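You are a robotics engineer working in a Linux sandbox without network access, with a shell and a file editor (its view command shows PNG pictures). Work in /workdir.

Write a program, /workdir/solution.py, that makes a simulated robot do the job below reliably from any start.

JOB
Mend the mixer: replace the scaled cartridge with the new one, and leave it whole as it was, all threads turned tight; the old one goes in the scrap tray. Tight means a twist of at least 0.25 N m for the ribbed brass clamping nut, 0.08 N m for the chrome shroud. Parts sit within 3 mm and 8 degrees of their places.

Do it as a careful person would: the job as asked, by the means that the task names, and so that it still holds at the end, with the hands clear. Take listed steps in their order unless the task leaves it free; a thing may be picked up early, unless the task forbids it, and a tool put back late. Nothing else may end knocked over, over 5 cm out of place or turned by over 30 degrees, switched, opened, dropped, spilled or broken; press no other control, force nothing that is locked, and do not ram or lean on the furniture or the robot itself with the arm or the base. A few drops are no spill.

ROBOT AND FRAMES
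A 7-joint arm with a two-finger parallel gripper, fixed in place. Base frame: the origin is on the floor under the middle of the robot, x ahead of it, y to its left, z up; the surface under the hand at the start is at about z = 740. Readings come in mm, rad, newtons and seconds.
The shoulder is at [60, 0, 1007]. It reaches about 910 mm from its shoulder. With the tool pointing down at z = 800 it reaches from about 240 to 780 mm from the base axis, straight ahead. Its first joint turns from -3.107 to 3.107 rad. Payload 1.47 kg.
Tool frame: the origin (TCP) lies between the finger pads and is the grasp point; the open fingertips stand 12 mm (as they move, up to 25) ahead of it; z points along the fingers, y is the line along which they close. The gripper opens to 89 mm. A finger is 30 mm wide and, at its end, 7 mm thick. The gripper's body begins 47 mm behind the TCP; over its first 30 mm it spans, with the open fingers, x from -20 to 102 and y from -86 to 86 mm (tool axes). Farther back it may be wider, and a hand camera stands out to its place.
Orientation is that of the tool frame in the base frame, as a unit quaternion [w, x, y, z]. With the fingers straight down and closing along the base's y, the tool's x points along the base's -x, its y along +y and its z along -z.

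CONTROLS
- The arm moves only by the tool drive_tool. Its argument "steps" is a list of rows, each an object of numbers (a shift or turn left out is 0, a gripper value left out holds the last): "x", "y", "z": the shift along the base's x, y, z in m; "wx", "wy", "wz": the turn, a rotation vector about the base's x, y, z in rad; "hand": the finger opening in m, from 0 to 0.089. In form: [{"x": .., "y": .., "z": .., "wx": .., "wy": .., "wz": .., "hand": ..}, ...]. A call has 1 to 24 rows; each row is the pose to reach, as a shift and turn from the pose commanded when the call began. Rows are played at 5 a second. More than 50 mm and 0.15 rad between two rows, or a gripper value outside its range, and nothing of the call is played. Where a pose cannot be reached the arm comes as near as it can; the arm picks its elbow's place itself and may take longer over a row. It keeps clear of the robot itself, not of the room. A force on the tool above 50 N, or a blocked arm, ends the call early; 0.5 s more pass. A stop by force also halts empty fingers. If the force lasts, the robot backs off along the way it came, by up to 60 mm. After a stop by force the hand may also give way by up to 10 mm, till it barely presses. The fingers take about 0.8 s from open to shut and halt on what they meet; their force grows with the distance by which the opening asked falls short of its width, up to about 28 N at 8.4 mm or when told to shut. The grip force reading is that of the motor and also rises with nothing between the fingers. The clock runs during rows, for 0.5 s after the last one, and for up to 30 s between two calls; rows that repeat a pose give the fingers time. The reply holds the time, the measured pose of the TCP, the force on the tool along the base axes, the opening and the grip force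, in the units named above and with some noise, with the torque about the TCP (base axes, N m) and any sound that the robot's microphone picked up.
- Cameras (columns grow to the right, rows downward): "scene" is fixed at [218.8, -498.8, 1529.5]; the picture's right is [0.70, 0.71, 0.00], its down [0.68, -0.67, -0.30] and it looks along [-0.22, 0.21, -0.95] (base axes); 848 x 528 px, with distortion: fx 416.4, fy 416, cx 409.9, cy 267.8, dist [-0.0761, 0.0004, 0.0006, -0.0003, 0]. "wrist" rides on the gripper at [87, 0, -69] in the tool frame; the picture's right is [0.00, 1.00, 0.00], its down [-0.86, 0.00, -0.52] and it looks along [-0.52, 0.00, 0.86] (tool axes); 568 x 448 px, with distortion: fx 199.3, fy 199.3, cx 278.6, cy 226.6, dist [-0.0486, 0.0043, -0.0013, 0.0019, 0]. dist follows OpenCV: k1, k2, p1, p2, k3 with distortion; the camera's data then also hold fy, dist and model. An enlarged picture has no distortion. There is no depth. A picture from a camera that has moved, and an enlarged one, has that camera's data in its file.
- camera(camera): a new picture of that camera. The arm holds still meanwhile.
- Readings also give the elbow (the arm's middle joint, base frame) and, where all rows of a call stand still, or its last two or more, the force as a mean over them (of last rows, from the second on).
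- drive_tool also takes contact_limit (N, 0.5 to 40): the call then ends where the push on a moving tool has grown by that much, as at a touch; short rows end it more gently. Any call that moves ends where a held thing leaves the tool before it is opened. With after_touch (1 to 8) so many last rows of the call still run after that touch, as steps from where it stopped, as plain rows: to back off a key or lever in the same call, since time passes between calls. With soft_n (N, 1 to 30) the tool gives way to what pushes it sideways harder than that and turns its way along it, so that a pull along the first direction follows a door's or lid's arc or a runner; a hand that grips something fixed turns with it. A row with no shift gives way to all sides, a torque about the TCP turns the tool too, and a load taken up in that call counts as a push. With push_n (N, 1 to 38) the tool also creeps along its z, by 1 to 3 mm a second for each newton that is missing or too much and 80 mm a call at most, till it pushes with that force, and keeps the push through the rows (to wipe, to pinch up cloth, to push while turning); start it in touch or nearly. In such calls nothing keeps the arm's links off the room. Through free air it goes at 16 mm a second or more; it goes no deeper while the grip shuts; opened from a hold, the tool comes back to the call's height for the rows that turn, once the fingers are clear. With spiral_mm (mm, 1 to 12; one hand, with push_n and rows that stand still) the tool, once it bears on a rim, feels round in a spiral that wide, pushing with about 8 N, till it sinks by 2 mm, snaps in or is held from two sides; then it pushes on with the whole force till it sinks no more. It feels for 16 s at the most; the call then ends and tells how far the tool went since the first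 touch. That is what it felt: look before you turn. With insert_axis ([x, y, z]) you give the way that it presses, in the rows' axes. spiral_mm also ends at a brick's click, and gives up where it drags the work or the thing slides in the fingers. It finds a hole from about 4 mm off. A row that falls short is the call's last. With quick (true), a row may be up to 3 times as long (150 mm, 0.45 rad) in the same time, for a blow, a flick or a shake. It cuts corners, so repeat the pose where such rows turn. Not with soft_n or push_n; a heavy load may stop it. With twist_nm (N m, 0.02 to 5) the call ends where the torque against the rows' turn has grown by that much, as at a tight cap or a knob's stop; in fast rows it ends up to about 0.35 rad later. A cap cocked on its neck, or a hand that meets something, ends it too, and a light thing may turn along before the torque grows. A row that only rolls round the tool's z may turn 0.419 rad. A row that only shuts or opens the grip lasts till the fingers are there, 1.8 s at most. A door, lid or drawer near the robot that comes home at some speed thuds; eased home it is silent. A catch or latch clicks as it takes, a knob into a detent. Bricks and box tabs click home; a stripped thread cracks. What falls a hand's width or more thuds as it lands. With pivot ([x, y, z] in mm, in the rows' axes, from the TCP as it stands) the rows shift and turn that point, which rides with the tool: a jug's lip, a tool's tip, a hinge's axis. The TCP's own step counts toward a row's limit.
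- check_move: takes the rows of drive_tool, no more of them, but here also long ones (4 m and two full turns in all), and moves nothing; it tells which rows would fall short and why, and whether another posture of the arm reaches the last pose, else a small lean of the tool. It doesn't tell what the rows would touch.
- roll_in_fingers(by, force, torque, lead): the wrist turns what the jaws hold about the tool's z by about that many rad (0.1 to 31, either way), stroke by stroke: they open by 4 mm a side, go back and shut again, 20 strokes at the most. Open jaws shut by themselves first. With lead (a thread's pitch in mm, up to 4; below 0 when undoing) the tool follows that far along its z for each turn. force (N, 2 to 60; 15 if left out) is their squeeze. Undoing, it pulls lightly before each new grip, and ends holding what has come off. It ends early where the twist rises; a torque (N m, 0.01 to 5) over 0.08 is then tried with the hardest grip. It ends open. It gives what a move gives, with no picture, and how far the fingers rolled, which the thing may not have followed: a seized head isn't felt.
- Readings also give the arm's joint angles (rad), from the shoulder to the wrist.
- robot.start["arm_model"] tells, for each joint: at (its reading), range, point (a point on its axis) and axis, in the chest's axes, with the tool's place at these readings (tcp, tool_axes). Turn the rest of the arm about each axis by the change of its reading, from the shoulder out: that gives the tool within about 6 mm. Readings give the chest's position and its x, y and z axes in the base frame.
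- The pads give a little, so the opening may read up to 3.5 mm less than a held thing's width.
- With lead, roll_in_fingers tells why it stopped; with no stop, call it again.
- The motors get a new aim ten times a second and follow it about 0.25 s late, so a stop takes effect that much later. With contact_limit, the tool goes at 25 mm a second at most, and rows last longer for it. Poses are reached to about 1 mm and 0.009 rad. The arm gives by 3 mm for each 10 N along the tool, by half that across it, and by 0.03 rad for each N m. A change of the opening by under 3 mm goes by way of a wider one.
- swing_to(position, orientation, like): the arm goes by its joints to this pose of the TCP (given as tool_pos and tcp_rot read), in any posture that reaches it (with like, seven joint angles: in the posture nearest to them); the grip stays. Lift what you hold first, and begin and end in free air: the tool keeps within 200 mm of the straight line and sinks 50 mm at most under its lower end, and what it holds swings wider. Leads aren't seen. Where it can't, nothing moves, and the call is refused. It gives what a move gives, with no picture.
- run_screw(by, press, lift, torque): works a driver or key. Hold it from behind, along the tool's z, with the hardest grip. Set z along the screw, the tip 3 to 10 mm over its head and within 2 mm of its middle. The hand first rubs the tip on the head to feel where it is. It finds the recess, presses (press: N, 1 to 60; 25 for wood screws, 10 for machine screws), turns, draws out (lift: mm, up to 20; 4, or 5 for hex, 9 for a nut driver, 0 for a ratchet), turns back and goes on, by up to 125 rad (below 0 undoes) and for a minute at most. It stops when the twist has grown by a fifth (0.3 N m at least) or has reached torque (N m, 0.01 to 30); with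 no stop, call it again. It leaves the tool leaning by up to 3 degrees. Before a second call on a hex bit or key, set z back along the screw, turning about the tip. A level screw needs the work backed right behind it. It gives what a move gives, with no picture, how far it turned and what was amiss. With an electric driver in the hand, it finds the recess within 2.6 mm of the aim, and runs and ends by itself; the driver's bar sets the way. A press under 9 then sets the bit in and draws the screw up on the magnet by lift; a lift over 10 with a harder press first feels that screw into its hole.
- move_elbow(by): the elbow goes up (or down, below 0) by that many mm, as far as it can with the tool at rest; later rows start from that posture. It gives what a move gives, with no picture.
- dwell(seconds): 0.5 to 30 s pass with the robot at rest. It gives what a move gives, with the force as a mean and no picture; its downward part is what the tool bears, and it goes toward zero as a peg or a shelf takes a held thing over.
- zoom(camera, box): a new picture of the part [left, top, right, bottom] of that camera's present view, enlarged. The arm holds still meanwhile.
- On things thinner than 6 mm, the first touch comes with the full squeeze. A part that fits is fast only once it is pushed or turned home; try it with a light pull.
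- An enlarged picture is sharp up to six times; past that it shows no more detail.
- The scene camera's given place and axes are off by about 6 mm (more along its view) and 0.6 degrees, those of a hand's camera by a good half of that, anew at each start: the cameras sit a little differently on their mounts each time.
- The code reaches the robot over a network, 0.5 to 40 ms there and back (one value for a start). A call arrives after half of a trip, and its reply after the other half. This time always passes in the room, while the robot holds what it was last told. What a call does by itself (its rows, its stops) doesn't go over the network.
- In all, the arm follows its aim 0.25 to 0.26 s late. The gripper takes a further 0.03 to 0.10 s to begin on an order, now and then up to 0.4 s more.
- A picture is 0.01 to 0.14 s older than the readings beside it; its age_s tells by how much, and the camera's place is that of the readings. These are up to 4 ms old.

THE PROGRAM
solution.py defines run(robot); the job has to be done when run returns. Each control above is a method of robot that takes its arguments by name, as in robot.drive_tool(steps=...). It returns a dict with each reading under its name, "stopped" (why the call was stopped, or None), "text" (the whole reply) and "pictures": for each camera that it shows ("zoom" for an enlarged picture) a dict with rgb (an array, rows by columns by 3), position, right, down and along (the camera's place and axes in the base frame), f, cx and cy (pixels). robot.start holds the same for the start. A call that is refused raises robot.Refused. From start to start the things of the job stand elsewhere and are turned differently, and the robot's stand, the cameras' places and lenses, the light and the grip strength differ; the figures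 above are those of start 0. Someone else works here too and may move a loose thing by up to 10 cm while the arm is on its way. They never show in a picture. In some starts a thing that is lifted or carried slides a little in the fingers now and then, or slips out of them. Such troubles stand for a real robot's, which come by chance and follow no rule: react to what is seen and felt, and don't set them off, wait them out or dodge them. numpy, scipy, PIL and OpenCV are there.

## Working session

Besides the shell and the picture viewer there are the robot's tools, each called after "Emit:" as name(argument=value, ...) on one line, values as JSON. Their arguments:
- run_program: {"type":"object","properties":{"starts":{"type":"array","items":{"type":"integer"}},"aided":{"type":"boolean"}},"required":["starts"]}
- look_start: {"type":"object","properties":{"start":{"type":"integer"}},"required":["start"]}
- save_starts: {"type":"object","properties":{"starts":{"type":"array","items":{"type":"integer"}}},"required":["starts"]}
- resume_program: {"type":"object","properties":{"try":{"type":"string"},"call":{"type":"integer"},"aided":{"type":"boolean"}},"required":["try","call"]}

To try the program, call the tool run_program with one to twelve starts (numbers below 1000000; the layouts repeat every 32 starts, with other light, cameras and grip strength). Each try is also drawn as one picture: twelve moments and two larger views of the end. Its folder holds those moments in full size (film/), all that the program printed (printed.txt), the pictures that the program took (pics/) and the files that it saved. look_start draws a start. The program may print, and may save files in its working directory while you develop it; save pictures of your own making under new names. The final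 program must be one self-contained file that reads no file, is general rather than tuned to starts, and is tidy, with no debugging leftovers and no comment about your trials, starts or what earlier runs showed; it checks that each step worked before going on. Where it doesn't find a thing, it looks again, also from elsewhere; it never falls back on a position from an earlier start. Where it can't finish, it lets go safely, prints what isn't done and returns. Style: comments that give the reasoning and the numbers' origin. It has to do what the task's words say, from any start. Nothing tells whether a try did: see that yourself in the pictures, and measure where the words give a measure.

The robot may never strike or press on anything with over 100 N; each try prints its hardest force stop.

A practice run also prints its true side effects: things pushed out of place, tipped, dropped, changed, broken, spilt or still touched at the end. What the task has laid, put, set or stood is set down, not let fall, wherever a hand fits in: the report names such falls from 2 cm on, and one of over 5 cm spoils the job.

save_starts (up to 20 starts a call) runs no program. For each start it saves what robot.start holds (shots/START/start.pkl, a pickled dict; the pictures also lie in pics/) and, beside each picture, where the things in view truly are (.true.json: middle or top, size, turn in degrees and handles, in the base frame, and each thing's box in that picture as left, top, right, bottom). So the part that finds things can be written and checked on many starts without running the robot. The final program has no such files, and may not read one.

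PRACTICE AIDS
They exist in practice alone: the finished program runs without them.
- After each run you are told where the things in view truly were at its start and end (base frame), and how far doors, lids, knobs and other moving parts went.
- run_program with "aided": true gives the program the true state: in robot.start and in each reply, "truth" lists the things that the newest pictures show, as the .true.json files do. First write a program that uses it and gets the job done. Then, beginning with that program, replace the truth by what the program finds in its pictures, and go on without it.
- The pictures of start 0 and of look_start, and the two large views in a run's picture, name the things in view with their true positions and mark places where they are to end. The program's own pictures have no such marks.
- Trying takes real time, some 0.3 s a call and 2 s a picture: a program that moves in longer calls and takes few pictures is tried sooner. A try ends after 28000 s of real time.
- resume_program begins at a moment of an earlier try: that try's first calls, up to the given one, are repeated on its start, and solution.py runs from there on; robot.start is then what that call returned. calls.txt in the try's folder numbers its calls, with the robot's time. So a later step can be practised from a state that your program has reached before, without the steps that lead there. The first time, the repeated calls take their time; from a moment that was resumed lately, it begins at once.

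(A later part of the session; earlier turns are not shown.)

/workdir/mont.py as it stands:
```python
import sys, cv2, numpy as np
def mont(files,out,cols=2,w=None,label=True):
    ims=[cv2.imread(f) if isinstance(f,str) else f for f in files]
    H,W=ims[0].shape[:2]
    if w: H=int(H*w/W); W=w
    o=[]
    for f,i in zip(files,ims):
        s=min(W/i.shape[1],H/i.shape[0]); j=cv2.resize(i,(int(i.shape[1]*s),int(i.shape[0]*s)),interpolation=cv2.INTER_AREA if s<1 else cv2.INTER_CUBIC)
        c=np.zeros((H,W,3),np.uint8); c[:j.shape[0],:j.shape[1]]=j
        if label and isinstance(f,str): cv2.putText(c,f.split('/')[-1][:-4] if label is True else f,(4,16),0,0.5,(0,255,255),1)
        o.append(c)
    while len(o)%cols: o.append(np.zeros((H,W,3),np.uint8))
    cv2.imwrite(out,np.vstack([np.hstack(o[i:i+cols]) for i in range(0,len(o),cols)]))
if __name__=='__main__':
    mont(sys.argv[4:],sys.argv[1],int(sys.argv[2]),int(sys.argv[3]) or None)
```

```bash
cd /workdir && cat src/b_view.py src/c_shape.py src/c_shape_plate.py; cat build.sh dev/drop.py dev/log.py dev/rec.py
```

```text
# ---------------------------------------------------------------- pictures

def tips_ahead(opening):
    """How far the fingertips stand ahead of the TCP (measured by touching the table)."""
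    return float(np.interp(opening, [0, 10, 25, 35, 45, 55, 70, 89], [24.4, 25.3, 25.1, 24.8, 23.6, 22.1, 19, 12.6]))


def camera_frame(picture):
    """Axes: to the picture's right, down, and along the view."""
    return Pose(picture["position"], np.array([picture[k] for k in ("right", "down", "along")], float).T)


class Camera:
    """The lens of a picture at a given frame."""

    def __init__(self, picture, frame, mount):
        self.height, self.width = picture["rgb"].shape[:2]
        self.focal = np.array([picture["f"], picture.get("fy", picture["f"])])
        # The centre is given from the first pixel's corner; here pixels count from its middle.
        self.centre = np.array([picture["cx"], picture["cy"]]) - 0.5
        self.dist = np.array(picture.get("dist", np.zeros(5)), float)
        self.given = frame
        self.remount(mount)

    def remount(self, mount):
        """Corrects the given frame by three shifts and a rotation vector, in its own axes."""
        self.frame = self.given @ Pose(mount[:3], turned(mount[3:]))

    def project(self, points):
        """Pixels of points; far outside the picture for what the lens cannot show."""
        local = self.frame.local(points)
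        depth = np.maximum(local[..., 2], 1e-3)
        x, y = local[..., 0] / depth, local[..., 1] / depth
        r2 = x * x + y * y
        k1, k2, p1, p2 = self.dist[:4]
        gain = 1 + k1 * r2 + k2 * r2 * r2
        pixels = np.stack([x * gain + 2 * p1 * x * y + p2 * (r2 + 2 * x * x),
                           y * gain + p1 * (r2 + 2 * y * y) + 2 * p2 * x * y], -1)
        # The distortion polynomial is no use beyond about 62 degrees off the axis.
        return np.where((r2 < 3.5)[..., None], pixels * self.focal + self.centre, -1e4)

    def pixel_size(self, points):
        return self.frame.local(points)[..., 2] / self.focal[0]


class View(Camera):
    """A picture; for the hand camera with the tool's pose and opening when it was taken."""

    def __init__(self, picture, frame, mount=np.zeros(6), tool=None, opening=0.0):
        super().__init__(picture, frame, mount)
        self.tool, self.opening = tool, opening
        # In logarithms a step in colour has the same size in light and in shade.
        self.log = np.log(picture["rgb"].astype(np.float32) + 12)
        self._slopes = {}

    @staticmethod
    def sample(image, pixels):
        """Interpolated values of a three-channel image of this view."""
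        if not pixels.size:
            return np.zeros((*pixels.shape[:-1], 3))
        rows = pixels.reshape(-1, pixels.shape[-2], 2).astype(np.float32)
        values = cv2.remap(image, rows, None, cv2.INTER_LINEAR, borderMode=cv2.BORDER_REPLICATE)
        return values.reshape(*pixels.shape[:-1], 3)

    def slopes(self, blur):
        """Colour gradients along columns and rows, scaled so that an edge reads as its step."""
        if blur not in self._slopes:
            soft = cv2.GaussianBlur(self.log, (0, 0), blur) * np.float32(math.sqrt(2 * math.pi * (blur ** 2 + 1)))
            self._slopes[blur] = np.gradient(soft, axis=1), np.gradient(soft, axis=0)
        return self._slopes[blur]

    def shows(self, points):
        """Which points are in the picture and not behind the gripper."""
        pixels = self.project(points)
        seen = ((pixels >= 2) & (pixels <= [self.width - 3, self.height - 3])).all(-1)
        if self.tool is None:
            return seen
        eye = self.tool.local(self.frame.origin)
        rays = self.tool.local(points) - eye
        # The fingers fill the slab 16 to each side of the closing line and widen towards the palm.
        # A ray that misses them where it first passes a pad's face within that slab misses them altogether.
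        enters, leaves = ((x - eye[0]) / np.minimum(rays[..., 0], -1e-6) for x in (16, -16))
        share = np.clip((self.opening / 2 - 0.5) / np.maximum(np.abs(rays[..., 1]), 1e-6), enters, leaves)
        beside = share * np.abs(rays[..., 1]) - self.opening / 2
        behind = tips_ahead(self.opening) + 1.5 - eye[2] - share * rays[..., 2]
        finger = (share < 1) & (behind > 0) & (beside > np.minimum(-0.6, 2 - behind / 8)) & (beside < 14 + behind)
        palm = (enters < 1) & (eye[2] + enters * rays[..., 2] < -42)
        return seen & ~finger & ~palm


class Map:
    """A view laid flat on a level plane, with its colours taken relative to the grey table top."""

    def __init__(self, view, middle, half, cell, z, grey=None):
        ticks = np.arange(-half, half + cell / 2, cell)
        self.cell, self.z, self.eye = cell, z, view.frame.origin
        self.xy = np.stack(np.meshgrid(ticks, ticks), -1) + middle
        points = np.dstack([self.xy, np.full(self.xy.shape[:2], z)])
        self.seen = view.shows(points)
        log = view.sample(view.log, view.project(points))
        if grey is None:
            # The table covers most of every map, so the median is its colour.
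            grey = np.median(log[self.seen], axis=0) if self.seen.any() else np.zeros(3)
        self.grey = grey
        self.colour = (log - grey) * self.seen[..., None]
        red, green, blue = np.moveaxis(self.colour, -1, 0)
        self.light = (red + green + blue) / 3
        self.blueness = blue - red
        self.steel = (blue - red > 0.16) & (blue - red < 0.75) & (blue - green > 0.04) & (green - red > 0.04)
        self.blue = (blue - red > 0.8) & (blue - green > 0.3)
        self.red = (red - green > 0.4) & (green - blue < 0.25)
        self.brass = (green - blue > 0.3) & (red - green > 0.0)
        self.white = (self.light > 0.45) & (np.ptp(self.colour, axis=-1) < 0.25)
        self.bare = self.seen & (np.abs(self.light) < 0.45) & (np.ptp(self.colour, axis=-1) < 0.13)

    @property
    def uneven(self):
        """Chrome has the table's own colour, but sharp edges, which the table and soft shadows have not."""
        size = np.ones((3, 3), np.uint8)
        step = (cv2.dilate(self.colour, size) - cv2.erode(self.colour, size)).max(-1)
        return (cv2.erode(self.seen.astype(np.uint8), size) > 0) & (step > 0.3)

    def behind(self, points):
        """The cells that a convex thing with these corners hides."""
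        drop = np.maximum(self.eye[2] - points[:, 2:], 20)
        cast = self.eye[:2] + (points[:, :2] - self.eye[:2]) * (self.eye[2] - self.z) / drop
        outline = cv2.convexHull(np.round((cast - self.xy[0, 0]) / self.cell).astype(np.int32))
        return cv2.fillConvexPoly(np.zeros(self.seen.shape, np.uint8), outline, 1) > 0

    def grown(self, mask, by):
        return ndimage.distance_transform_edt(~mask) * self.cell <= by if mask.any() else mask

    def blobs(self, mask, least):
        """The places of each patch of a mask that covers `least` mm^2 or more, largest first."""
        labels, count = ndimage.label(mask)
        sizes = np.bincount(labels.ravel(), minlength=count + 1)[1:] * self.cell ** 2
        return [self.xy[labels == k + 1] for k in np.argsort(-sizes) if sizes[k] >= least]


def rectangles(flat, inside, outside, half, angles=np.arange(0, math.pi, math.pi / 36), rim_to=math.inf):
    """(score, pose), best first, of rectangles on a map that are filled with `inside` and have no
    `outside` on a rim round them. The rim counts only up to `rim_to` along their y axis."""
    n = int((length(half) + 25) / flat.cell)
    cells = np.stack(np.meshgrid(*[np.arange(-n, n + 1) * flat.cell] * 2), -1)

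    def share(image, zone):
        return cv2.filter2D(image.astype(np.float32), -1, zone / np.float32(zone.sum()), borderType=cv2.BORDER_CONSTANT)

    scores = []
    for angle in angles:
        along, across = cells @ unit(angle), cells @ unit(angle + math.pi / 2)
        beyond = np.maximum(np.abs(along) - half[0], np.abs(across) - half[1])
        scores.append(share(inside, beyond < 0) - share(outside, (beyond > 0) & (beyond < 22) & (across < rim_to)))
    best, which = np.max(scores, axis=0), np.argmax(scores, axis=0)
    peaks = np.argwhere((best == ndimage.maximum_filter(best, n)) & (best > 0.12))
    return sorted(((float(best[i, j]), Pose.upright(flat.xy[i, j], TABLE, angles[which[i, j]])) for i, j in peaks),
                  key=lambda found: -found[0])


def agreed(maps, masks):
    """For each cell, the share of the maps that see it in which it is marked."""
    return sum(mask & flat.seen for flat, mask in zip(maps, masks)) / np.maximum(sum(flat.seen for flat in maps), 1)


# ---------------------------------------------------------------- fitting shapes to edges

# Edges are rows of a point and its direction, this far apart.
SPACING = 1.5


def circle(radius, z):
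    angles = np.linspace(0, 2 * math.pi, int(2 * math.pi * radius / SPACING), endpoint=False)
    c, s = np.cos(angles), np.sin(angles)
    return np.column_stack([radius * c, radius * s, z + 0 * c, -s, c, 0 * c])


def line(a, b):
    count = max(1, int(length(b - a) / SPACING))
    along = (np.arange(count)[:, None] + 0.5) / count
    return np.hstack([a + along * (b - a), np.tile((b - a) / length(b - a), (count, 1))])


class Shape:
    """A body of revolution, given by the (radius, height) corners of its cross-section, with
    boxes (two opposite corners each) and open chains of straight edges. Its origin is its foot."""

    GRAIN = 0.25

    def __init__(self, section, boxes=(), chains=()):
        self.section = np.array(section, float)
        self.boxes = np.array(boxes, float).reshape(-1, 2, 3)
        self.radius, self.height = self.section.max(0)
        pieces = [circle(r, z) for r, z in self.section if r > 0]
        for box in self.boxes:
            corners = box[np.indices((2, 2, 2)).reshape(3, -1).T, np.arange(3)]
            pieces += [line(a, b) for a in corners for b in corners if np.sum(b > a) == 1 and np.all(b >= a)]
        for chain in chains:
            pieces += [line(a, b) for a, b in zip(np.array(chain, float), np.array(chain[1:], float))]
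        self.fixed = np.vstack(pieces)
        self.middle = UP * self.fixed[:, 2].max() / 2
        self.size = np.linalg.norm(self.fixed[:, :3] - self.middle, axis=1).max()
        # A loose cloud over its surface serves to keep other things off it.
        walls = [circle(*(a + share * (b - a))) for a, b in zip(self.section, self.section[1:])
                 if b[1] - a[1] > 12 for share in np.arange(10, b[1] - a[1], 10) / (b[1] - a[1])]
        self.cloud = np.vstack([self.fixed[::4]] + [wall[::6] for wall in walls])[:, :3]
        # The solid is shaved by a grain so that it does not hide its own edges.
        solid = np.zeros((int(self.height / self.GRAIN) + 8, int(self.radius / self.GRAIN) + 8), np.uint8)
        cv2.fillPoly(solid, [np.round(self.section / self.GRAIN + [0, 3]).astype(np.int32)], 1)
        self.solid = cv2.erode(solid, np.ones((3, 3), np.uint8))

    def holds(self, points):
        row = np.clip(np.round(points[..., 2] / self.GRAIN + 3), 0, self.solid.shape[0] - 1).astype(int)
        column = np.minimum(np.hypot(points[..., 0], points[..., 1]) / self.GRAIN, self.solid.shape[1] - 1).astype(int)
        inside = self.solid[row, column] > 0
        for low, high in self.boxes:
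            inside |= ((points > low + 0.4) & (points < high - 0.4)).all(-1)
        return inside

    def edges(self, view, pose, others=()):
        """Points and directions, in the shape's frame, of the edges that a view shows of it.
        `others` are (shape, pose) of things that may stand in front."""
        eye = pose.local(view.frame.origin)
        pieces = [self.fixed]
        for (r, z), (next_r, next_z) in zip(self.section, self.section[1:]):
            # Rising stretches of the section are outer walls: their outline depends on the viewpoint.
            if next_z - z > 3 and 0 < r < length(eye[:2]):
                for side in (1, -1):
                    out = unit(bearing(eye) + side * math.acos(r / length(eye[:2])))
                    pieces.append(line(at(r * out, z), at(next_r * out, next_z)))
        points, directions = np.hsplit(np.vstack(pieces), 2)
        rays = (eye - points) / np.linalg.norm(eye - points, axis=1, keepdims=True)
        way = points + np.concatenate([np.arange(1, 10, 0.7), np.arange(10, 80, 1.4)])[:, None, None] * rays
        hidden = self.holds(way)
        for shape, place in others:
            hidden |= shape.holds(place.local(pose.place(way)))
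        seen = ~hidden.any(0) & view.shows(pose.place(points))
        return points[seen], directions[seen]


def normals_of(view, pose, points, directions):
    along = view.project(pose.place(points + 0.1 * directions)) - view.project(pose.place(points))
    return along[:, ::-1] * [1, -1] / np.maximum(np.linalg.norm(along, axis=1, keepdims=True), 1e-9)


def edge_strength(view, pixels, normals, blur):
    """The step in colour across each normal, less the one along it, which is texture or grain."""
    du, dv = (view.sample(slope, pixels) for slope in view.slopes(blur))
    nu, nv = normals[..., :1], normals[..., 1:]
    return np.maximum(np.linalg.norm(du * nu + dv * nv, axis=-1) - np.linalg.norm(dv * nu - du * nv, axis=-1), 0)


def saturated(strength):
    """The table's own mottling stays under 0.05; from about 0.3 on an edge is beyond doubt."""
    return strength ** 2 / (strength ** 2 + 0.12 ** 2)


def blur_for(view, pose, reach):
    """Pixels of blur that spread an edge over `reach` mm, in steps of half an octave."""
    pixels = max(1.0, reach / max(view.pixel_size(pose.origin), 1e-3))
    return 2 ** (round(2 * math.log2(min(pixels, 16))) / 2)


def support(shape, views, pose, shifts=STILL[None], reach=0.2, others=(), most=400):
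    """For each shift of the pose, the share of the shape's edges that the views confirm."""
    total, count = np.zeros(len(shifts)), 0
    for view in views:
        points, directions = shape.edges(view, pose, others)
        thin = slice(None, None, len(points) // most + 1)
        normals = normals_of(view, pose, points[thin], directions[thin])
        pixels = view.project(pose.place(points[thin]) + shifts[:, None])
        total += saturated(edge_strength(view, pixels, normals, blur_for(view, pose, reach))).sum(1)
        count += len(normals)
    return total / max(count, 30)


def least_support(shape, views, pose, others):
    """A check on a fit: its support in the worst of the views that have most of it in sight, with edges
    of each direction counting about alike, so that one long edge of another thing does not pass for it."""
    scores = []
    for view in views:
        points, directions = shape.edges(view, pose, others)
        if len(points) > max(30, 0.55 * len(shape.edges(view, pose)[0])):
            normals = normals_of(view, pose, points, directions)
            alike = np.sum(np.abs(normals @ normals.T) > math.cos(0.27), axis=1)
            strength = edge_strength(view, view.project(pose.place(points)), normals, blur_for(view, pose, 0.2))
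< truncated lines 286-300 >
...  return poses[which].moved(shifts[shift])


def match_edges(view, pose, points, directions, reach):
    """A sighting: for each edge point the strongest edge in the picture within `reach` mm across it."""
    normals = normals_of(view, pose, points, directions)
    pixels = view.project(pose.place(points))
    ticks = np.linspace(-1, 1, 21)
    span = max(reach / view.pixel_size(pose.origin), 2.0)
    strength = edge_strength(view, pixels + span * ticks[:, None, None] * normals, normals,
                             blur_for(view, pose, reach / 5))
    peak = (strength[1:-1] >= strength[:-2]) & (strength[1:-1] > strength[2:])
    best = 1 + np.argmax(peak * strength[1:-1] * np.exp(-2 * ticks[1:-1, None] ** 2), axis=0)
    before, top, after = (strength[best + k, np.arange(len(points))] for k in (-1, 0, 1))
    offset = span * (ticks[best] + 0.05 * np.clip((after - before) / np.maximum(2 * top - before - after, 1e-6), -1, 1))
    return view, points, pixels + offset[:, None] * normals, normals, np.sqrt(saturated(top)) * peak.any(0)


def misses(sightings, pose):
    """How far, in mm, each sighted point lies off its edge, times its weight."""
    return np.concatenate([((view.project(pose.place(points)) - pixels) * normals).sum(1)
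                           * view.pixel_size(pose.place(points)) * weights
                           for view, points, pixels, normals, weights in sightings])


def softened(off, most):
    """Misses that level off at `most`, so that a wrong edge pulls but little."""
    return off / np.sqrt(1 + (off / most) ** 2)


def refine(shape, views, guess, slack, axes=np.eye(3), others=()):
    """Pulls a pose onto the edges. `slack` says how far it may well lie from the guess
    along and about `axes`; a freedom without slack is held."""
    freedoms = np.diag(np.array(slack, float))[np.array(slack) > 0]

    def posed(values):
        change = values @ freedoms
        return guess.moved(axes @ change[:3], axes @ change[3:])

    scaled = np.zeros(len(freedoms))
    for reach in (2.0, 1.2, 0.7, 0.5):
        pose = posed(scaled)
        sightings = [match_edges(view, pose, *shape.edges(view, pose, others), reach) for view in views]

        def residuals(values):
            # Neighbouring points err alike, so each counts as if it were good to 0.5 mm only.
            return np.concatenate([softened(misses(sightings, posed(values)), reach / 4) / 0.5, values])

        scaled = optimize.least_squares(residuals, scaled, method="lm", max_nfev=12 * len(scaled) + 12).x
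    return posed(scaled)


def best_fit(shape, views, guesses, reach, slack, axes=np.eye(3), others=()):
    """(support, pose) of the best of the guesses, each shifted by up to `reach` along `axes`."""
    step = max(1.0, max(reach) / 8)
    pose = search(shape, views, guesses, grid(reach, step) @ axes.T, step, others)
    if step > 1.5:
        pose = search(shape, views, [pose], grid(np.minimum(reach, step), 1) @ axes.T, 1, others)
    pose = refine(shape, views, pose, slack, axes, others)
    return support(shape, views, pose, others=others)[0], pose


def plainer(plain, free):
    """Of two fits the one with fewer freedoms, unless the other is far better, or better and clearly elsewhere:
    more freedoms always gain up to a tenth of support, and bring a millimetre of noise."""
    change = plain[1].inverse() @ free[1]
    elsewhere = length(change.origin) > 3.5 or change.tilt > 0.07
    return free if free[0] > plain[0] + (0.04 if elsewhere else 0.16) else plain


# ---------------------------------------------------------------- the mixer's plate and the camera's mount

# The mixer's steel-blue plate is 150 x 90, centred on the axis, with a rivet of 8.5 near each corner.
PLATE = np.array([75.0, 45.0])
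RIVETS = np.array([[63.0, 33.0], [63.0, -33.0], [-63.0, 33.0], [-63.0, -33.0]])
RIVET_Z = 746.5
# The outline of a wide open fingertip in the tool frame, measured from the hand camera's pictures:
# end and back of the finger, front and far edge of its pad.
FINGERTIP = [[(15, 47.5, 10.6), (15, 51.5, 10.6)], [(15, 52.1, 9), (15, 52.1, -4)],
             [(9, 44.4, 9.9), (-9, 44.4, 9.9)], [(-13.7, 44.4, 3), (-13.7, 44.4, -12)]]


def plates(flat):
    """Poses, best first, of steel-blue rectangles within reach that have bare table round them."""
    # The mixer hides a part of the plate and of the table, so what is neither counts for little.
    other = 1.5 * flat.steel + 0.6 * (flat.seen & ~flat.bare & ~flat.steel)
    return [pose for _, pose in rectangles(flat, flat.steel, other, PLATE) if 300 < length(pose.xy - SHOULDER) < 800]


def rivet_places(pose):
    """The rivets of a plate at pose (x, y, direction)."""
    xy = pose[:2] + RIVETS @ np.array([unit(pose[2]), unit(pose[2] + math.pi / 2)])
    return np.column_stack([xy, np.full(4, RIVET_Z)])


def find_rivet(view, guess, within):
    """The pixel of the grey disc on steel blue near a guessed place, or None."""
    flat = Map(view, guess[:2], within + 9, 0.25, RIVET_Z, grey=np.zeros(3))
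    radius = np.hypot(*np.meshgrid(*[np.arange(-32, 33) * flat.cell] * 2))
    disc, rim = np.clip(4.5 - radius, 0, 0.5), np.clip(1.9 - np.abs(radius - 6.1), 0, 0.5)
    disc, rim = (disc / disc.sum()).astype(np.float32), (rim / rim.sum()).astype(np.float32)
    blueness = flat.blueness.astype(np.float32)
    around = cv2.filter2D(blueness, -1, rim)
    spread = np.sqrt(np.maximum(cv2.filter2D(blueness ** 2, -1, rim) - around ** 2, 0))
    contrast = around - cv2.filter2D(blueness, -1, disc)
    # An uneven surround means the plate's edge or the chrome body, not a rivet.
    score = contrast - 2 * spread
    whole = cv2.filter2D(flat.seen.astype(np.float32), -1, rim) > 0.99
    score[~whole | (np.linalg.norm(flat.xy - guess[:2], axis=-1) > within)] = -1
    i, j = np.unravel_index(np.argmax(score), score.shape)
    if score[i, j] < 0.1:
        return None
    near = np.s_[i - 4:i + 5, j - 4:j + 5]
    weight = np.maximum(contrast[near] - 0.9 * contrast[near].max(), 0)
    return view.project(at(np.tensordot(weight, flat.xy[near], 2) / weight.sum(), RIVET_Z))


def sight_fingertips(view, reach):
    edges = np.vstack([line(*(np.array(ends) * [1, side, 1])) for ends in FINGERTIP for side in (1, -1)])
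    return match_edges(view, view.tool, *np.hsplit(edges, 2), reach)


def fit_plate(rivets, tips, pose):
    """The plate's pose and the hand camera's mount error from rivets, as (view, number, pixel), and sightings
    of the fingertips. Seen from several sides, an error of the mount turns with the hand while the plate stays.
    Only the fingertips, being much nearer, tell a shifted camera from a turned one."""
    def rivet_misses(p):
        places = rivet_places(p[:3])
        for view, *_ in rivets + tips:
            view.remount(p[3:])
        return np.array([(view.project(places[k]) - pixel) * view.pixel_size(places[k]) for view, k, pixel in rivets])

    def residuals(p):
        # Rivets are good to 0.2 mm; the mount is off by about 3 mm and 0.006 rad.
        far = rivet_misses(p).ravel() / 0.2
        near = [softened(misses([sighting], sighting[0].tool), 0.4) for sighting in tips]
        return np.concatenate([far, *near, p[3:6] / 3, p[6:] / 0.006])

    fit = optimize.least_squares(residuals, np.concatenate([pose, np.zeros(6)]), loss="soft_l1", f_scale=2,
                                 x_scale=[1, 1, 0.01, 1, 1, 1, 0.005, 0.005, 0.005])
    return fit.x[:3], fit.x[3:], np.linalg.norm(rivet_misses(fit.x), axis=1)


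#!/bin/bash
# build.sh [dev files]: src/*.py (+ dev extras) -> solution.py
cd /workdir; cat src/*.py "$@" > solution.py; python3 -m py_compile solution.py
# dev only: lets parts fall on the way, to exercise the recovery
DROPS={"lever":1,"clamping nut":1,"shroud":1,"new cartridge":1,"stop ring":1,"slip washer":1,"scaled cartridge":1}
def main(m):
    import random
    rnd=random.Random(int(abs(SPY.start['tool_pos'][0])*10)+SEED)
    mv=Arm.move
    def move(s,goal,opening=None,step=45):
        p=m.bench.held
        if p and DROPS.get(p.name,0)>0 and length(goal.xy-s.tool.xy)>90:
            DROPS[p.name]-=1
            path=way(s.tool,goal,s.roll,step)[:24]; k=rnd.randint(1,max(1,len(path)-2)); base=path[0]; path=path[1:k+3]
            steps=[dict(zip(("x","y","z","wx","wy","wz"),map(float,(*((q.origin-base.origin)/1000),*rotvec_of(q.axes@base.axes.T))))) for q in path]
            for st in steps[k-1:]: st['hand']=min(0.089,(s.opening+8)/1000)
            s.read(SPY.drive_tool(steps=steps)); s.rest(2,0); say('DROPPED',p.name,s.tool.origin)
            raise Trouble('the part slipped out of the fingers (dev)')
        mv(s,goal,opening,step)
    Arm.move=move
    st=Mender.see_through
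    def see(s,step,part):
        try: st(s,step,part)
        except Trouble as t:
            say('GAVE UP',part.name,t)
            if part in (s.bench.old,s.bench.new): raise
    Mender.see_through=see
    m.mend()
SEED=0
import time as _time, traceback as _tb
NAMES={'lever':'chrome mixer lever','shroud':'chrome shroud','clamping nut':'ribbed brass clamping nut','stop ring':'red stop ring','slip washer':'white slip washer','scaled cartridge':'scaled cartridge','new cartridge':'new cartridge'}
SPY=None; DEPTH=[0]; M=[None]
def say(*a): print(f"{SPY.last['clock']:6.1f} #{SPY.n:<4d}"+'  '*DEPTH[0],*a,flush=True)
def terr(part,pose):
    t=SPY.truth.get(NAMES[part.name])
    s=f"{pose.origin} yaw {math.degrees(pose.yaw):.1f} tilt {math.degrees(math.acos(np.clip(pose.axes[2,2],-1,1))):.1f}"
    if not t: return s
    mid={'lever':[28.6,0,16],'scaled cartridge':[1.5,0,35.5],'new cartridge':[1.5,0,35.5]}.get(part.name,part.shape.middle)
    e=pose.place(np.array(mid,float))-t['centre']
    s+=f" | err {e} ttilt {t.get('tilt')}"
    if part.key is not None: s+=f" dyaw {math.degrees(wrap(pose.yaw-math.radians(t['yaw']+(180 if part.name=='lever' else -90)))):.1f}"
    return s+('' if NAMES[part.name] in SPY.fresh else ' (stale)')
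def trace(cls,name,after=None,quiet=False):
    f=getattr(cls,name)
    def g(self,*a,**k):
        d=' '.join(x.name if isinstance(x,Part) else str(x) for x in a if isinstance(x,(Part,bool)))
        if not quiet: say(name,d)
        DEPTH[0]+=1; t0=_time.process_time(); old=SPY.tag; SPY.tag=name+' '+d
        try: r=f(self,*a,**k)
        finally: DEPTH[0]-=1; SPY.tag=old
        if after: say('=',name,after(self,r,*a),f'cpu {_time.process_time()-t0:.1f}')
        return r
    setattr(cls,name,g)
def _surv(s,r):
    b=s.bench; t=SPY.truth.get('chrome shroud'); o=f"mixer {b.mixer.xy} {math.degrees(b.mixer.yaw):.1f} mount {s.arm.mount[:3]} tray {b.tray.xy} new {b.new.pose.xy} board {b.board and b.board.xy}"
    if t: o+=f" err {b.mixer.xy-t['centre'][:2]} {math.degrees(wrap(b.mixer.yaw-math.radians(t['yaw']+180))):.1f}"
    return o
def hook():
    for n in 'take_off scrap put_on free_hand park unscrew screw_down'.split(): trace(Mender,n)
    trace(Mender,'pick',lambda s,r,p,*a:f"op {s.arm.opening:.1f} tool {s.arm.tool.origin} tilt {math.degrees(s.arm.tool.tilt):.0f} roll {s.arm.roll:.2f}",True)
    trace(Mender,'set_down',lambda s,r,t:f"{t.origin} tilt {math.degrees(t.tilt):.0f} J {np.round(s.arm.joints,2).tolist()}",True)
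    trace(Mender,'insert',lambda s,r:terr(s.bench.held,s.bench.held.pose))
    trace(Mender,'regrip',lambda s,r,*a:f"op {s.arm.opening:.1f} F {s.arm.force}",True)
    trace(Mender,'tighten',lambda s,r,*a:r)
    trace(Mender,'in_place',lambda s,r,*a:r,True)
    trace(Finder,'survey',_surv); trace(Finder,'find')
    trace(Finder,'find_tray',lambda s,r:f"{s.bench.tray.xy} true {SPY.truth.get('scrap',{}).get('top')}",True)
    trace(Finder,'candidates',lambda s,r,*a:[np.round(x) for x in r],True)
    for n in 'look_on_table','look_on_mixer': trace(Finder,n,lambda s,r,p,*a:f"{p.name} {r[0]:.2f} {terr(p,r[1])}",True)
    trace(Finder,'look_in_hand',lambda s,r:f"{LAST[0]:.2f} grip {s.bench.grip.origin} {terr(s.bench.held,s.arm.tool@s.bench.grip)}",True)
    global plainer
    p0=plainer
    def plainer(a,b):
        r=p0(a,b); LAST[0]=r[0]
        if VERBOSE: say(f'plainer {a[0]:.2f} {b[0]:.2f} {b[1].origin-a[1].origin}')
        return r
    f0=Arm.feel
    def feel(s,by,*a,**k):
        z=s.tool.origin.copy(); r=f0(s,by,*a,**k)
        if r or VERBOSE: say(f'feel {by} -> {r} went {s.tool.origin-z} F {s.force}')
        elif length(s.tool.origin-z-by)>3: say(f'feel SHORT {by} went {s.tool.origin-z} |',SPY.last['text'][:300].replace('\n',' / '))
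        return r
    Arm.feel=feel
    e0=Arm.swing
    def swg(s,goal,like):
        a=s.joints.copy(); z=s.tool.origin.copy(); n=SPY.n; e0(s,goal,like)
        say('swing',np.round(a,2).tolist(),'->',np.round(s.joints,2).tolist(),'moved %.1f'%length(s.tool.origin-z),'' if SPY.n>n else 'REFUSED')
    Arm.swing=swg
    a0=Arm.act
    def act(s,*a,**k):
        z=s.tool.origin.copy()
        try: a0(s,*a,**k)
        except Trouble as t: say('SLIP' if 'slipped' in str(t) else 'REFUSED',M[0].bench.held and M[0].bench.held.name,'from',z,'at',s.tool.origin,t); raise
        finally:
            if 'heard' in SPY.last['text'] or 'out of reach' in SPY.last['text']: say('TEXT',[l for l in SPY.last['text'].splitlines() if 'heard' in l or 'out of reach' in l],'from',z,'at',s.tool.origin)
    Arm.act=act
    r0=Arm.rest
    def rest(s,*a,**k):
        z=s.tool.origin.copy(); r0(s,*a,**k)
        if k: say(f'rest {k} went {s.tool.origin-z} F {s.force} {s.stopped[:80]} | {SPY.last["text"].splitlines()[0][:160]}')
    Arm.rest=rest
    t0=Mender.turn
    def turn(s,angle,*a,**k):
        r=s.arm.roll; t0(s,angle,*a,**k); say(f'turn {angle:.2f} went {r-s.arm.roll:.2f} Tz {s.arm.twist:.2f} F {s.arm.force} {s.arm.stopped[:40]}')
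    Mender.turn=turn
LAST=[0]; VERBOSE=False
def run(robot):
    global SPY
    SPY=Spy(robot); hook(); M[0]=Mender(SPY)
    try: main(M[0])
    except Exception: _tb.print_exc(file=__import__('sys').stdout)
    say('end')
def main(m): m.mend()
import json as _json
np.set_printoptions(precision=1,suppress=True,linewidth=160)
class Spy:
    """dev only: keeps truth, and logs which picture was taken with which tool pose"""
    def __init__(s,r):
        s.r=r; s.Refused=r.Refused; s.start=r.start; s.truth={}; s.fresh=set(); s.n=0; s.last=r.start; s.tag=''; s.note(r.start,'start')
    def note(s,o,name):
        if 'tool_pos' in o: s.last=o
        if 'truth' in o:
            s.truth.update({t['name']:t for t in o['truth']}); s.fresh={t['name'] for t in o['truth']}
        if o.get('pictures'):
            with open('meta.jsonl','a') as f: f.write(_json.dumps(dict(n=s.n,call=name,tag=s.tag,pos=list(map(float,s.last['tool_pos'])),rot=list(map(float,s.last['tcp_rot'])),op=s.last['opening'],truth=o.get('truth')),default=lambda a:np.asarray(a).tolist())+'\n')
    def __getattr__(s,name):
        def call(**kw):
            o=getattr(s.r,name)(**kw); s.n+=1; s.note(o,name); return o
        return call
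```

```bash
cd /workdir && sed -n 104,125p src/f_find.py; sed -n 112,140p src/c_shape.py; cat lay2.py | head -60; cat t19.py | head -40; cat t47.py; cat ed.py; cat lg.sh
```

```text
            views = self.measure_mixer(guess)
            if views:
                break
        else:
            raise Trouble("the mixer was not found")
        for part in bench.cover + [bench.old]:
            part.pose = bench.seat(part)
        self.grey = Map(views[0], bench.mixer.xy, 250, 6, TABLE).grey
        self.note_board(views)
        if not self.note_tray(views, bench.mixer.xy, 450):
            self.find_tray()
        places = self.candidates(bench.new, views, bench.mixer.xy)
        if places:
            bench.new.pose = Pose.upright(places[0], TABLE)
        else:
            self.find(bench.new)

    def plate_guesses(self):
        """Places where the plate seems to be: in the first pictures, then in new ones from all round."""
        def guesses(view):
            under = view.frame.origin[:2] + 150 * view.frame.axes[:2, 2]
            grey = Map(view, under, 220, 6, TABLE).grey
def least_support(shape, views, pose, others):
    """A check on a fit: its support in the worst of the views that have most of it in sight, with edges
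    of each direction counting about alike, so that one long edge of another thing does not pass for it."""
    scores = []
    for view in views:
        points, directions = shape.edges(view, pose, others)
        if len(points) > max(30, 0.55 * len(shape.edges(view, pose)[0])):
            normals = normals_of(view, pose, points, directions)
            alike = np.sum(np.abs(normals @ normals.T) > math.cos(0.27), axis=1)
            strength = edge_strength(view, view.project(pose.place(points)), normals, blur_for(view, pose, 0.2))
            scores.append(np.average(saturated(strength), weights=1 / (alike + 10)))
    return min(scores, default=0.35)


def grid(reach, step):
    """Shifts that fill a box of these half sizes."""
    ticks = [np.arange(-(r // step), r // step + 1) * step for r in reach]
    return np.stack(np.meshgrid(*ticks), -1).reshape(-1, 3).astype(float)


def search(shape, views, poses, shifts, step, others=()):
    """The best supported of the poses under all the shifts."""
    scores = np.array([support(shape, views, pose, shifts, step / 2, others, most=160) for pose in poses])
    which, shift = np.unravel_index(np.argmax(scores), scores.shape)
    return poses[which].moved(shifts[shift])


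def match_edges(view, pose, points, directions, reach):
    """A sighting: for each edge point the strongest edge in the picture within `reach` mm across it."""
import pickle, json, numpy as np, cv2, math
from mont import mont
ims=[]
for s in range(32):
    d=pickle.load(open(f'shots/{s}/start.pkl','rb'))
    T={}
    for c in('scene','wrist'):
        for t in json.load(open(f'shots/{s}/pics/000_{c}.true.json'))['things']: T[t['name']]=t
    M=np.array(T['chrome shroud']['centre'][:2]); a=math.radians(T['chrome shroud']['yaw']+180); R=np.array([[math.cos(a),-math.sin(a)],[math.sin(a),math.cos(a)]])
    f=lambda p:R.T@(np.array(p[:2])-M)
    im=np.full((300,300,3),255,np.uint8); px=lambda p:(int(150+p[0]/3.5),int(190-p[1]/3.5))
    def box(c,sz,yaw,col):
        y=math.radians(yaw)-a; u=np.array([math.cos(y),math.sin(y)]); v=np.array([-u[1],u[0]])
        cv2.polylines(im,[np.array([px(f(c)+i*u*sz[0]/2+j*v*sz[1]/2) for i,j in((1,1),(1,-1),(-1,-1),(-1,1))])],True,col,1)
    box(M,(150,90),math.degrees(a),(200,100,0)); cv2.line(im,px((0,0)),px((135,0)),(0,0,0),3)
    C=T['new cartridge']; cv2.circle(im,px(f(C['centre'])),5,(255,0,0),-1)
    k=math.radians(C['yaw']-90)-a; cv2.line(im,px(f(C['centre'])),px(f(C['centre'])+50*np.array([math.cos(k),math.sin(k)])),(255,0,0),1)
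    if 'scrap tray' in T: t=T['scrap tray']; box(t['centre'],t['size'],t['yaw'],(0,0,255))
    if 'leaflet' in T: t=T['leaflet']; box(t['centre'],t['size'],t['yaw'],(0,150,0))
    cv2.circle(im,px(f([60,0])),8,(0,0,0),1); cv2.circle(im,px(f([60,0])),int(720/3.5),(180,180,180),1); cv2.drawMarker(im,px(f(d['tool_pos'])),(0,0,0),0,6)
    lv=T.get('chrome mixer lever',{})
    cv2.putText(im,f"{s} L{math.degrees(a)%360:.0f} lv{(lv.get('yaw',999)+180)%360:.0f} z{d['tool_pos'][2]:.0f}",(5,15),0,.45,(0,0,0),1); cv2.rectangle(im,(0,0),(299,299),(0,0,0),1)
    ims.append(im)
mont(ims,'v/a.png',6)
from dv import *
import time
NAMES={'lever':'chrome mixer lever','shroud':'chrome shroud','clamping nut':'ribbed brass clamping nut','stop ring':'red stop ring','slip washer':'white slip washer','scaled cartridge':'scaled cartridge','new cartridge':'new cartridge'}
class A: pass
def setup(run):
    V0=views(run,sel=lambda i,f,m:0<i<11); P=true_mixer(V0[0]); p,mount,off=calib([v for v in V0 if v.zoomed],P,[v for v in V0 if not v.zoomed])
    W=[v for v in V0 if not v.zoomed]
    for v in W: v.remount(mount)
    b=Bench(); b.mixer=Pose.upright(p[:2],740,p[2]); f=Finder(Pilot(A(),b)); f.grey=Map(W[0],p[:2],200,6,740).grey
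    f.note_board(W); f.note_tray(W,p[:2],450)
    return b,f,mount
def from_truth(b,T):
    for q in b.parts:
        t=T.get(NAMES[q.name])
        if not t: q.pose=b.seat(q); continue
        c=np.array(t['centre'],float); yaw=math.radians(t['yaw'])
        if q is b.lever: q.pose=Pose.upright(c[:2]+28.6*unit(yaw),c[2]-16,yaw+math.pi)
        else: q.pose=Pose.upright(c[:2],c[2]-q.shape.middle[2],yaw)
if __name__=='__main__':
  run=sys.argv[1]; b,f,mount=setup(run)
  V=views(run,mount,sel=lambda i,fn,m:m['tag'].startswith('find ') and 'wrist' in fn)
  print(len(V))
  for k in range(0,len(V),3):
    W=V[k:k+3]; T=W[-1].truth; mid=np.mean([v.tool.xy for v in W],0); from_truth(b,T)
    print('station',mid,W[0].meta['n'])
    for q in b.parts:
        if q.pose.z>790 or (len(sys.argv)>2 and q.name not in sys.argv[2:]): continue
        true=q.middle[:2] if q is not b.lever else np.array(T[NAMES[q.name]]['centre'][:2]); t0=time.time()
        f.candidates(q,W,mid); fits=sorted(f.dbg,key=lambda x:-x[0])
        print(f'  {q.name:17s} d={length(true-mid):4.0f}',' '.join(f"{s:.2f}{'*' if p is not None and length(p.place(q.shape.middle)[:2]-q.middle[:2])<20 else ''}" for s,p in fits),f'{time.time()-t0:.0f}s')
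from t44 import *
run=sys.argv[1]; b,f,mount=setup(run)
V=views(run,mount,sel=lambda i,fn,m:'zoom' in fn and m['tag'].startswith('look_on'))
seen=[]
for g in groups(V):
    kind,name=g[0].meta['tag'].split(' ',1); part=next(p for p in b.parts if p.name==name); xy=g[-1].tool.xy
    t=g[-1].truth.get(NAMES[name]); c=np.array(t['centre'],float) if t else np.zeros(3)
    if len(sys.argv)>2 and name not in sys.argv[2:]: continue
    if length(xy-SHOULDER)>690 and length(xy-c[:2])>100: continue
    if sum(n==name and length(xy-p)<8 for n,p in seen)>=1: continue
    seen.append((name,xy)); from_truth(b,g[-1].truth)
    for q in b.parts:
        tq=g[-1].truth.get(NAMES[q.name])
        if tq and tq.get('tilt',0)>5: q.pose=None
    f.close_views=lambda *a:g; t0=time.time()
    s,p=f.look_on_table(part,xy) if 'table' in kind else f.look_on_mixer(part)
    mid={'lever':[28.6,0,16],'scaled cartridge':[1.5,0,35.5],'new cartridge':[1.5,0,35.5]}.get(name,part.shape.middle)
    print(g[-1].meta['n'],kind[8:],name,f'{s:.2f} tilt {math.degrees(math.acos(np.clip(p.axes[2,2],-1,1))):.0f} true {t and t.get("tilt")} err',(p.place(np.array(mid,float))-c).round(1),f'{time.time()-t0:.0f}s',flush=True)
def sub(path,old,new):
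    s=open(path).read(); assert s.count(old)==1,(path,old,s.count(old)); open(path,'w').write(s.replace(old,new))
def between(path,a,b,new):
    s=open(path).read(); i=s.index(a); j=s.index(b,i); open(path,'w').write(s[:i]+new+s[j:])
A,B,C,D,E,F,G=['/workdir/src/'+n+'.py' for n in 'a_base b_view c_shape d_arm e_parts f_find g_job'.split()]
#!/bin/bash
# compact log
grep -v -e "= regrip" -e "= in_place False" -e "  find [a-z ]*$" -e "  park $" -e "  insert $" -e "  tighten [a-z ]*$" -e "  unscrew " -e "  screw_down " -e "feel \[ -0.  -0. -22.\]" "$1/printed.txt" | sed -e 's/ cpu [0-9.]*$//' -e 's/  */ /g' -e 's/\[ /[/g' -e 's/ \]/]/g' | awk '/turn -0.04/{for(i=1;i<=NF;i++) if($i=="Tz") t=t" "$(i+1); next} {if(t!=""){print "    Tz:"t; t=""} print}' | cut -c1-${2:-190}
```

```bash
cd /workdir && cat t53.py; cat dv.py | head -40; python3 t53.py 2>&1 | tail -20; ls data; head -c 1500 data/034_start27/meta.jsonl
```

```text
import re,glob,numpy as np
n=0
for f in sorted(glob.glob('runs/0[23]*/printed.txt')):
    s=open(f).read(); m=re.search(r'survey mixer \[([^\]]*)\]',s)
    if not m: continue
    n+=1; mx=np.array(m.group(1).split(),float); L=s.splitlines()
    for i,l in enumerate(L):
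        k=re.search(r'SLIP (.*) from \[([^\]]*)\] at \[([^\]]*)\]',l)
        if k:
            a,b=[np.array(k.group(j).split(),float) for j in (2,3)]
            land=''
            for l2 in L[i:i+120]:
                q=re.search(r'look_on_(\w+) '+k.group(1)+r' ([\d.]+) \[([^\]]*)\].*ttilt (\d+)',l2)
                if q and float(q.group(2))>0.5: p=np.array(q.group(3).split(),float); land=f'{q.group(1)} d={np.linalg.norm(p[:2]-mx):.0f} tilt {q.group(4)}'; break
            print(f[5:16],f'{k.group(1):17s} from d={np.linalg.norm(a[:2]-mx):.0f} z={a[2]:.0f} at d={np.linalg.norm(b[:2]-mx):.0f} z={b[2]:.0f} ->',land)
print(n)
import json, glob, cv2, numpy as np, math, os, sys
np.set_printoptions(precision=2,suppress=True,linewidth=170)
for _f in sorted(glob.glob('/workdir/src/*.py')): exec(compile(open(_f).read(),_f,'exec'))
from mont import mont
def load(f):
    p=json.load(open(f[:-4]+'.json')); p={k:(np.array(v,float) if isinstance(v,list) else v) for k,v in p.items()}
    p['rgb']=cv2.imread(f)[...,::-1].copy(); p['file']=f; return p
def pics(run,kind='*'): return [load(f) for f in sorted(glob.glob(f'runs/{run}/pics/*_{kind}.png'))]
def views(run,mount=np.zeros(6),sel=None):
    """wrist/zoom views of a run made with Spy; .meta has truth"""
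    root='data' if os.path.exists(f'data/{run}') else 'runs'
    meta=[json.loads(l) for l in open(f'{root}/{run}/meta.jsonl')]
    fs=[f for f in sorted(glob.glob(f'{root}/{run}/pics/*.png'),key=lambda f:int(os.path.basename(f).split('_')[0])) if not f.endswith('000_scene.png')]
    assert len(fs)==len(meta),(len(fs),len(meta))
    out=[];truth={}
    for i,(f,m) in enumerate(zip(fs,meta)):
        truth={**truth,**{t['name']:t for t in m['truth'] or []}}
        if i==0: w,x,y,z=m['rot']; eye=Pose(m['pos'],Rotation.from_quat([x,y,z,w]).as_matrix()).inverse()@camera_frame(load(f))
        if sel and not sel(i,f,m): continue
        w,x,y,z=m['rot']; tool=Pose(m['pos'],Rotation.from_quat([x,y,z,w]).as_matrix())
        p=load(f); c=camera_frame(p); v=View(p,c,mount) if 'scene' in f else View(p,tool@eye,mount,tool,m['op']); v.meta=m; v.file=f; v.truth=truth; v.zoomed='zoom' in f; out.append(v)
    return out
def bgr(v): return cv2.imread(v.file)
SURVEYS=sorted(os.path.basename(d) for d in glob.glob('data/016_*'))
def true_mixer(v):
    t=v.truth['chrome shroud']; return np.array([*t['centre'][:2],math.radians(t['yaw']+180)])

def draw(im,v,shape,pose,col=(0,255,0),others=(),k=1):
    p,_=shape.edges(v,pose,others)
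    for u in v.project(pose.place(p)): cv2.circle(im,(int((u[0]+.5)*k*16-8),int((u[1]+.5)*k*16-8)),10,col,-1,cv2.LINE_AA,4)
    return im
def calib(V,P,W=()):
    mount=np.zeros(6)
    for within,reach in ((12,0),(3,3),(2,1.2)):
        S=[(v,k,px) for v in V for k,r in enumerate(rivet_places(P)) if (px:=find_rivet(v,r,within)) is not None]
        T=[sight_fingertips(v,reach) for v in W if reach]
        P,mount,off=fit_plate(S,T,P)
        for v in (*V,*W): v.remount(mount)
    calib.T=T
    return P,mount,off
028_start12 scaled cartridge  from d=1 z=972 at d=244 z=963 -> table d=154 tilt 0
028_start12 None              from d=1 z=869 at d=1 z=869 -> 
028_start13 stop ring         from d=220 z=935 at d=218 z=854 -> table d=220 tilt 0
028_start13 lever             from d=147 z=937 at d=4 z=935 -> table d=171 tilt 176
028_start13 lever             from d=167 z=779 at d=149 z=852 -> table d=159 tilt 176
028_start13 lever             from d=149 z=766 at d=149 z=846 -> table d=154 tilt 0
032_start15 clamping nut      from d=252 z=771 at d=251 z=832 -> table d=267 tilt 0
032_start17 lever             from d=1 z=937 at d=151 z=936 -> table d=137 tilt 0
033_start15 clamping nut      from d=1 z=949 at d=197 z=951 -> table d=103 tilt 172
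033_start25 lever             from d=150 z=766 at d=149 z=818 -> table d=146 tilt 0
033_start27 slip washer       from d=246 z=938 at d=43 z=935 -> mixer d=0 tilt 90
034_start30 new cartridge     from d=219 z=889 at d=83 z=941 -> table d=166 tilt 0
035_start13 slip washer       from d=1 z=945 at d=237 z=858 -> table d=200 tilt 180
45
016_start10
016_start18
016_start19
016_start2
016_start23
016_start24
016_start26
016_start3
016_start4
016_start5
017_start12
017_start3
021_start3
022_start26
022_start4
023_start10
024_start7
025_start10
025_start23
025_start4
025_start7
026_start1
026_start5
028_start0
028_start11
028_start12
028_start13
028_start2
028_start6
028_start8
028_start9
032_start13
032_start14
032_start15
032_start16
032_start17
032_start18
034_start1
034_start27
034_start28
034_start29
034_start30
034_start31
034_start5
035_start13
035_start2
035_start27
035_start5
cal17.pkl
cal27.pkl
fing.npy
{"n": 0, "call": "start", "tag": "", "pos": [383.2, 259.5, 1121.2], "rot": [0.0, -0.001, 1.0, 0.0], "op": 88.8, "truth": [{"name": "new cartridge", "centre": [509.0, 307.0, 776.0], "size": [35.0, 38.0, 72.0], "yaw": -131.0, "tilt": 0, "foot_top_z": [740.0, 812.0]}, {"name": "chrome mixer lever", "centre": [615.0, 330.0, 891.0], "size": [101.0, 43.0, 31.0], "yaw": -90.0, "tilt": 3, "foot_top_z": [872.0, 909.0]}, {"name": "chrome shroud", "centre": [615.0, 300.0, 847.0], "size": [53.0, 53.0, 54.0], "yaw": -90.0, "tilt": 0, "foot_top_z": [820.0, 875.0]}, {"name": "scrap", "top": [704.0, 153.0, 744.0], "size": [124.0, 94.0], "yaw": 179.0}]}
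{"n": 4, "call": "camera", "tag": "survey ", "pos": [554.4, 262.9, 1039.5], "rot": [0.001, 0.97, 0.243, -0.001], "op": 88.8, "truth": [{"name": "new cartridge", "centre": [509.0, 307.0, 776.0], "size": [35.0, 38.0, 72.0], "yaw": -131.0, "tilt": 0, "foot_top_z": [740.0, 812.0]}, {"name": "chrome mixer lever", "centre": [615.0, 330.0, 891.0], "size": [101.0, 43.0, 31.0], "yaw": -90.0, "tilt": 3, "foot_top_z": [872.0, 909.0]}, {"name": "chrome shroud", "centre": [615.0, 300.0, 847.0], "size": [53.0, 53.0, 54.0], "yaw": -90.0, "tilt": 0, "foot_top_z": [820.0, 875.0]}, {"name": "scrap", "top": [704.0, 153.0, 744.0], "size": [124.0, 94.0], "yaw": 179.0}, {"name": "scrap tray", "centre": [704.0, 153.0, 757.0], "size": [130.0, 100.0, 35.0], "yaw": 179.0, "tilt": 0, "foot_top_z": [740.0, 775.0]}]}
{"n": 5, "call": "zoom", "tag": "survey ", "pos": [554.
```

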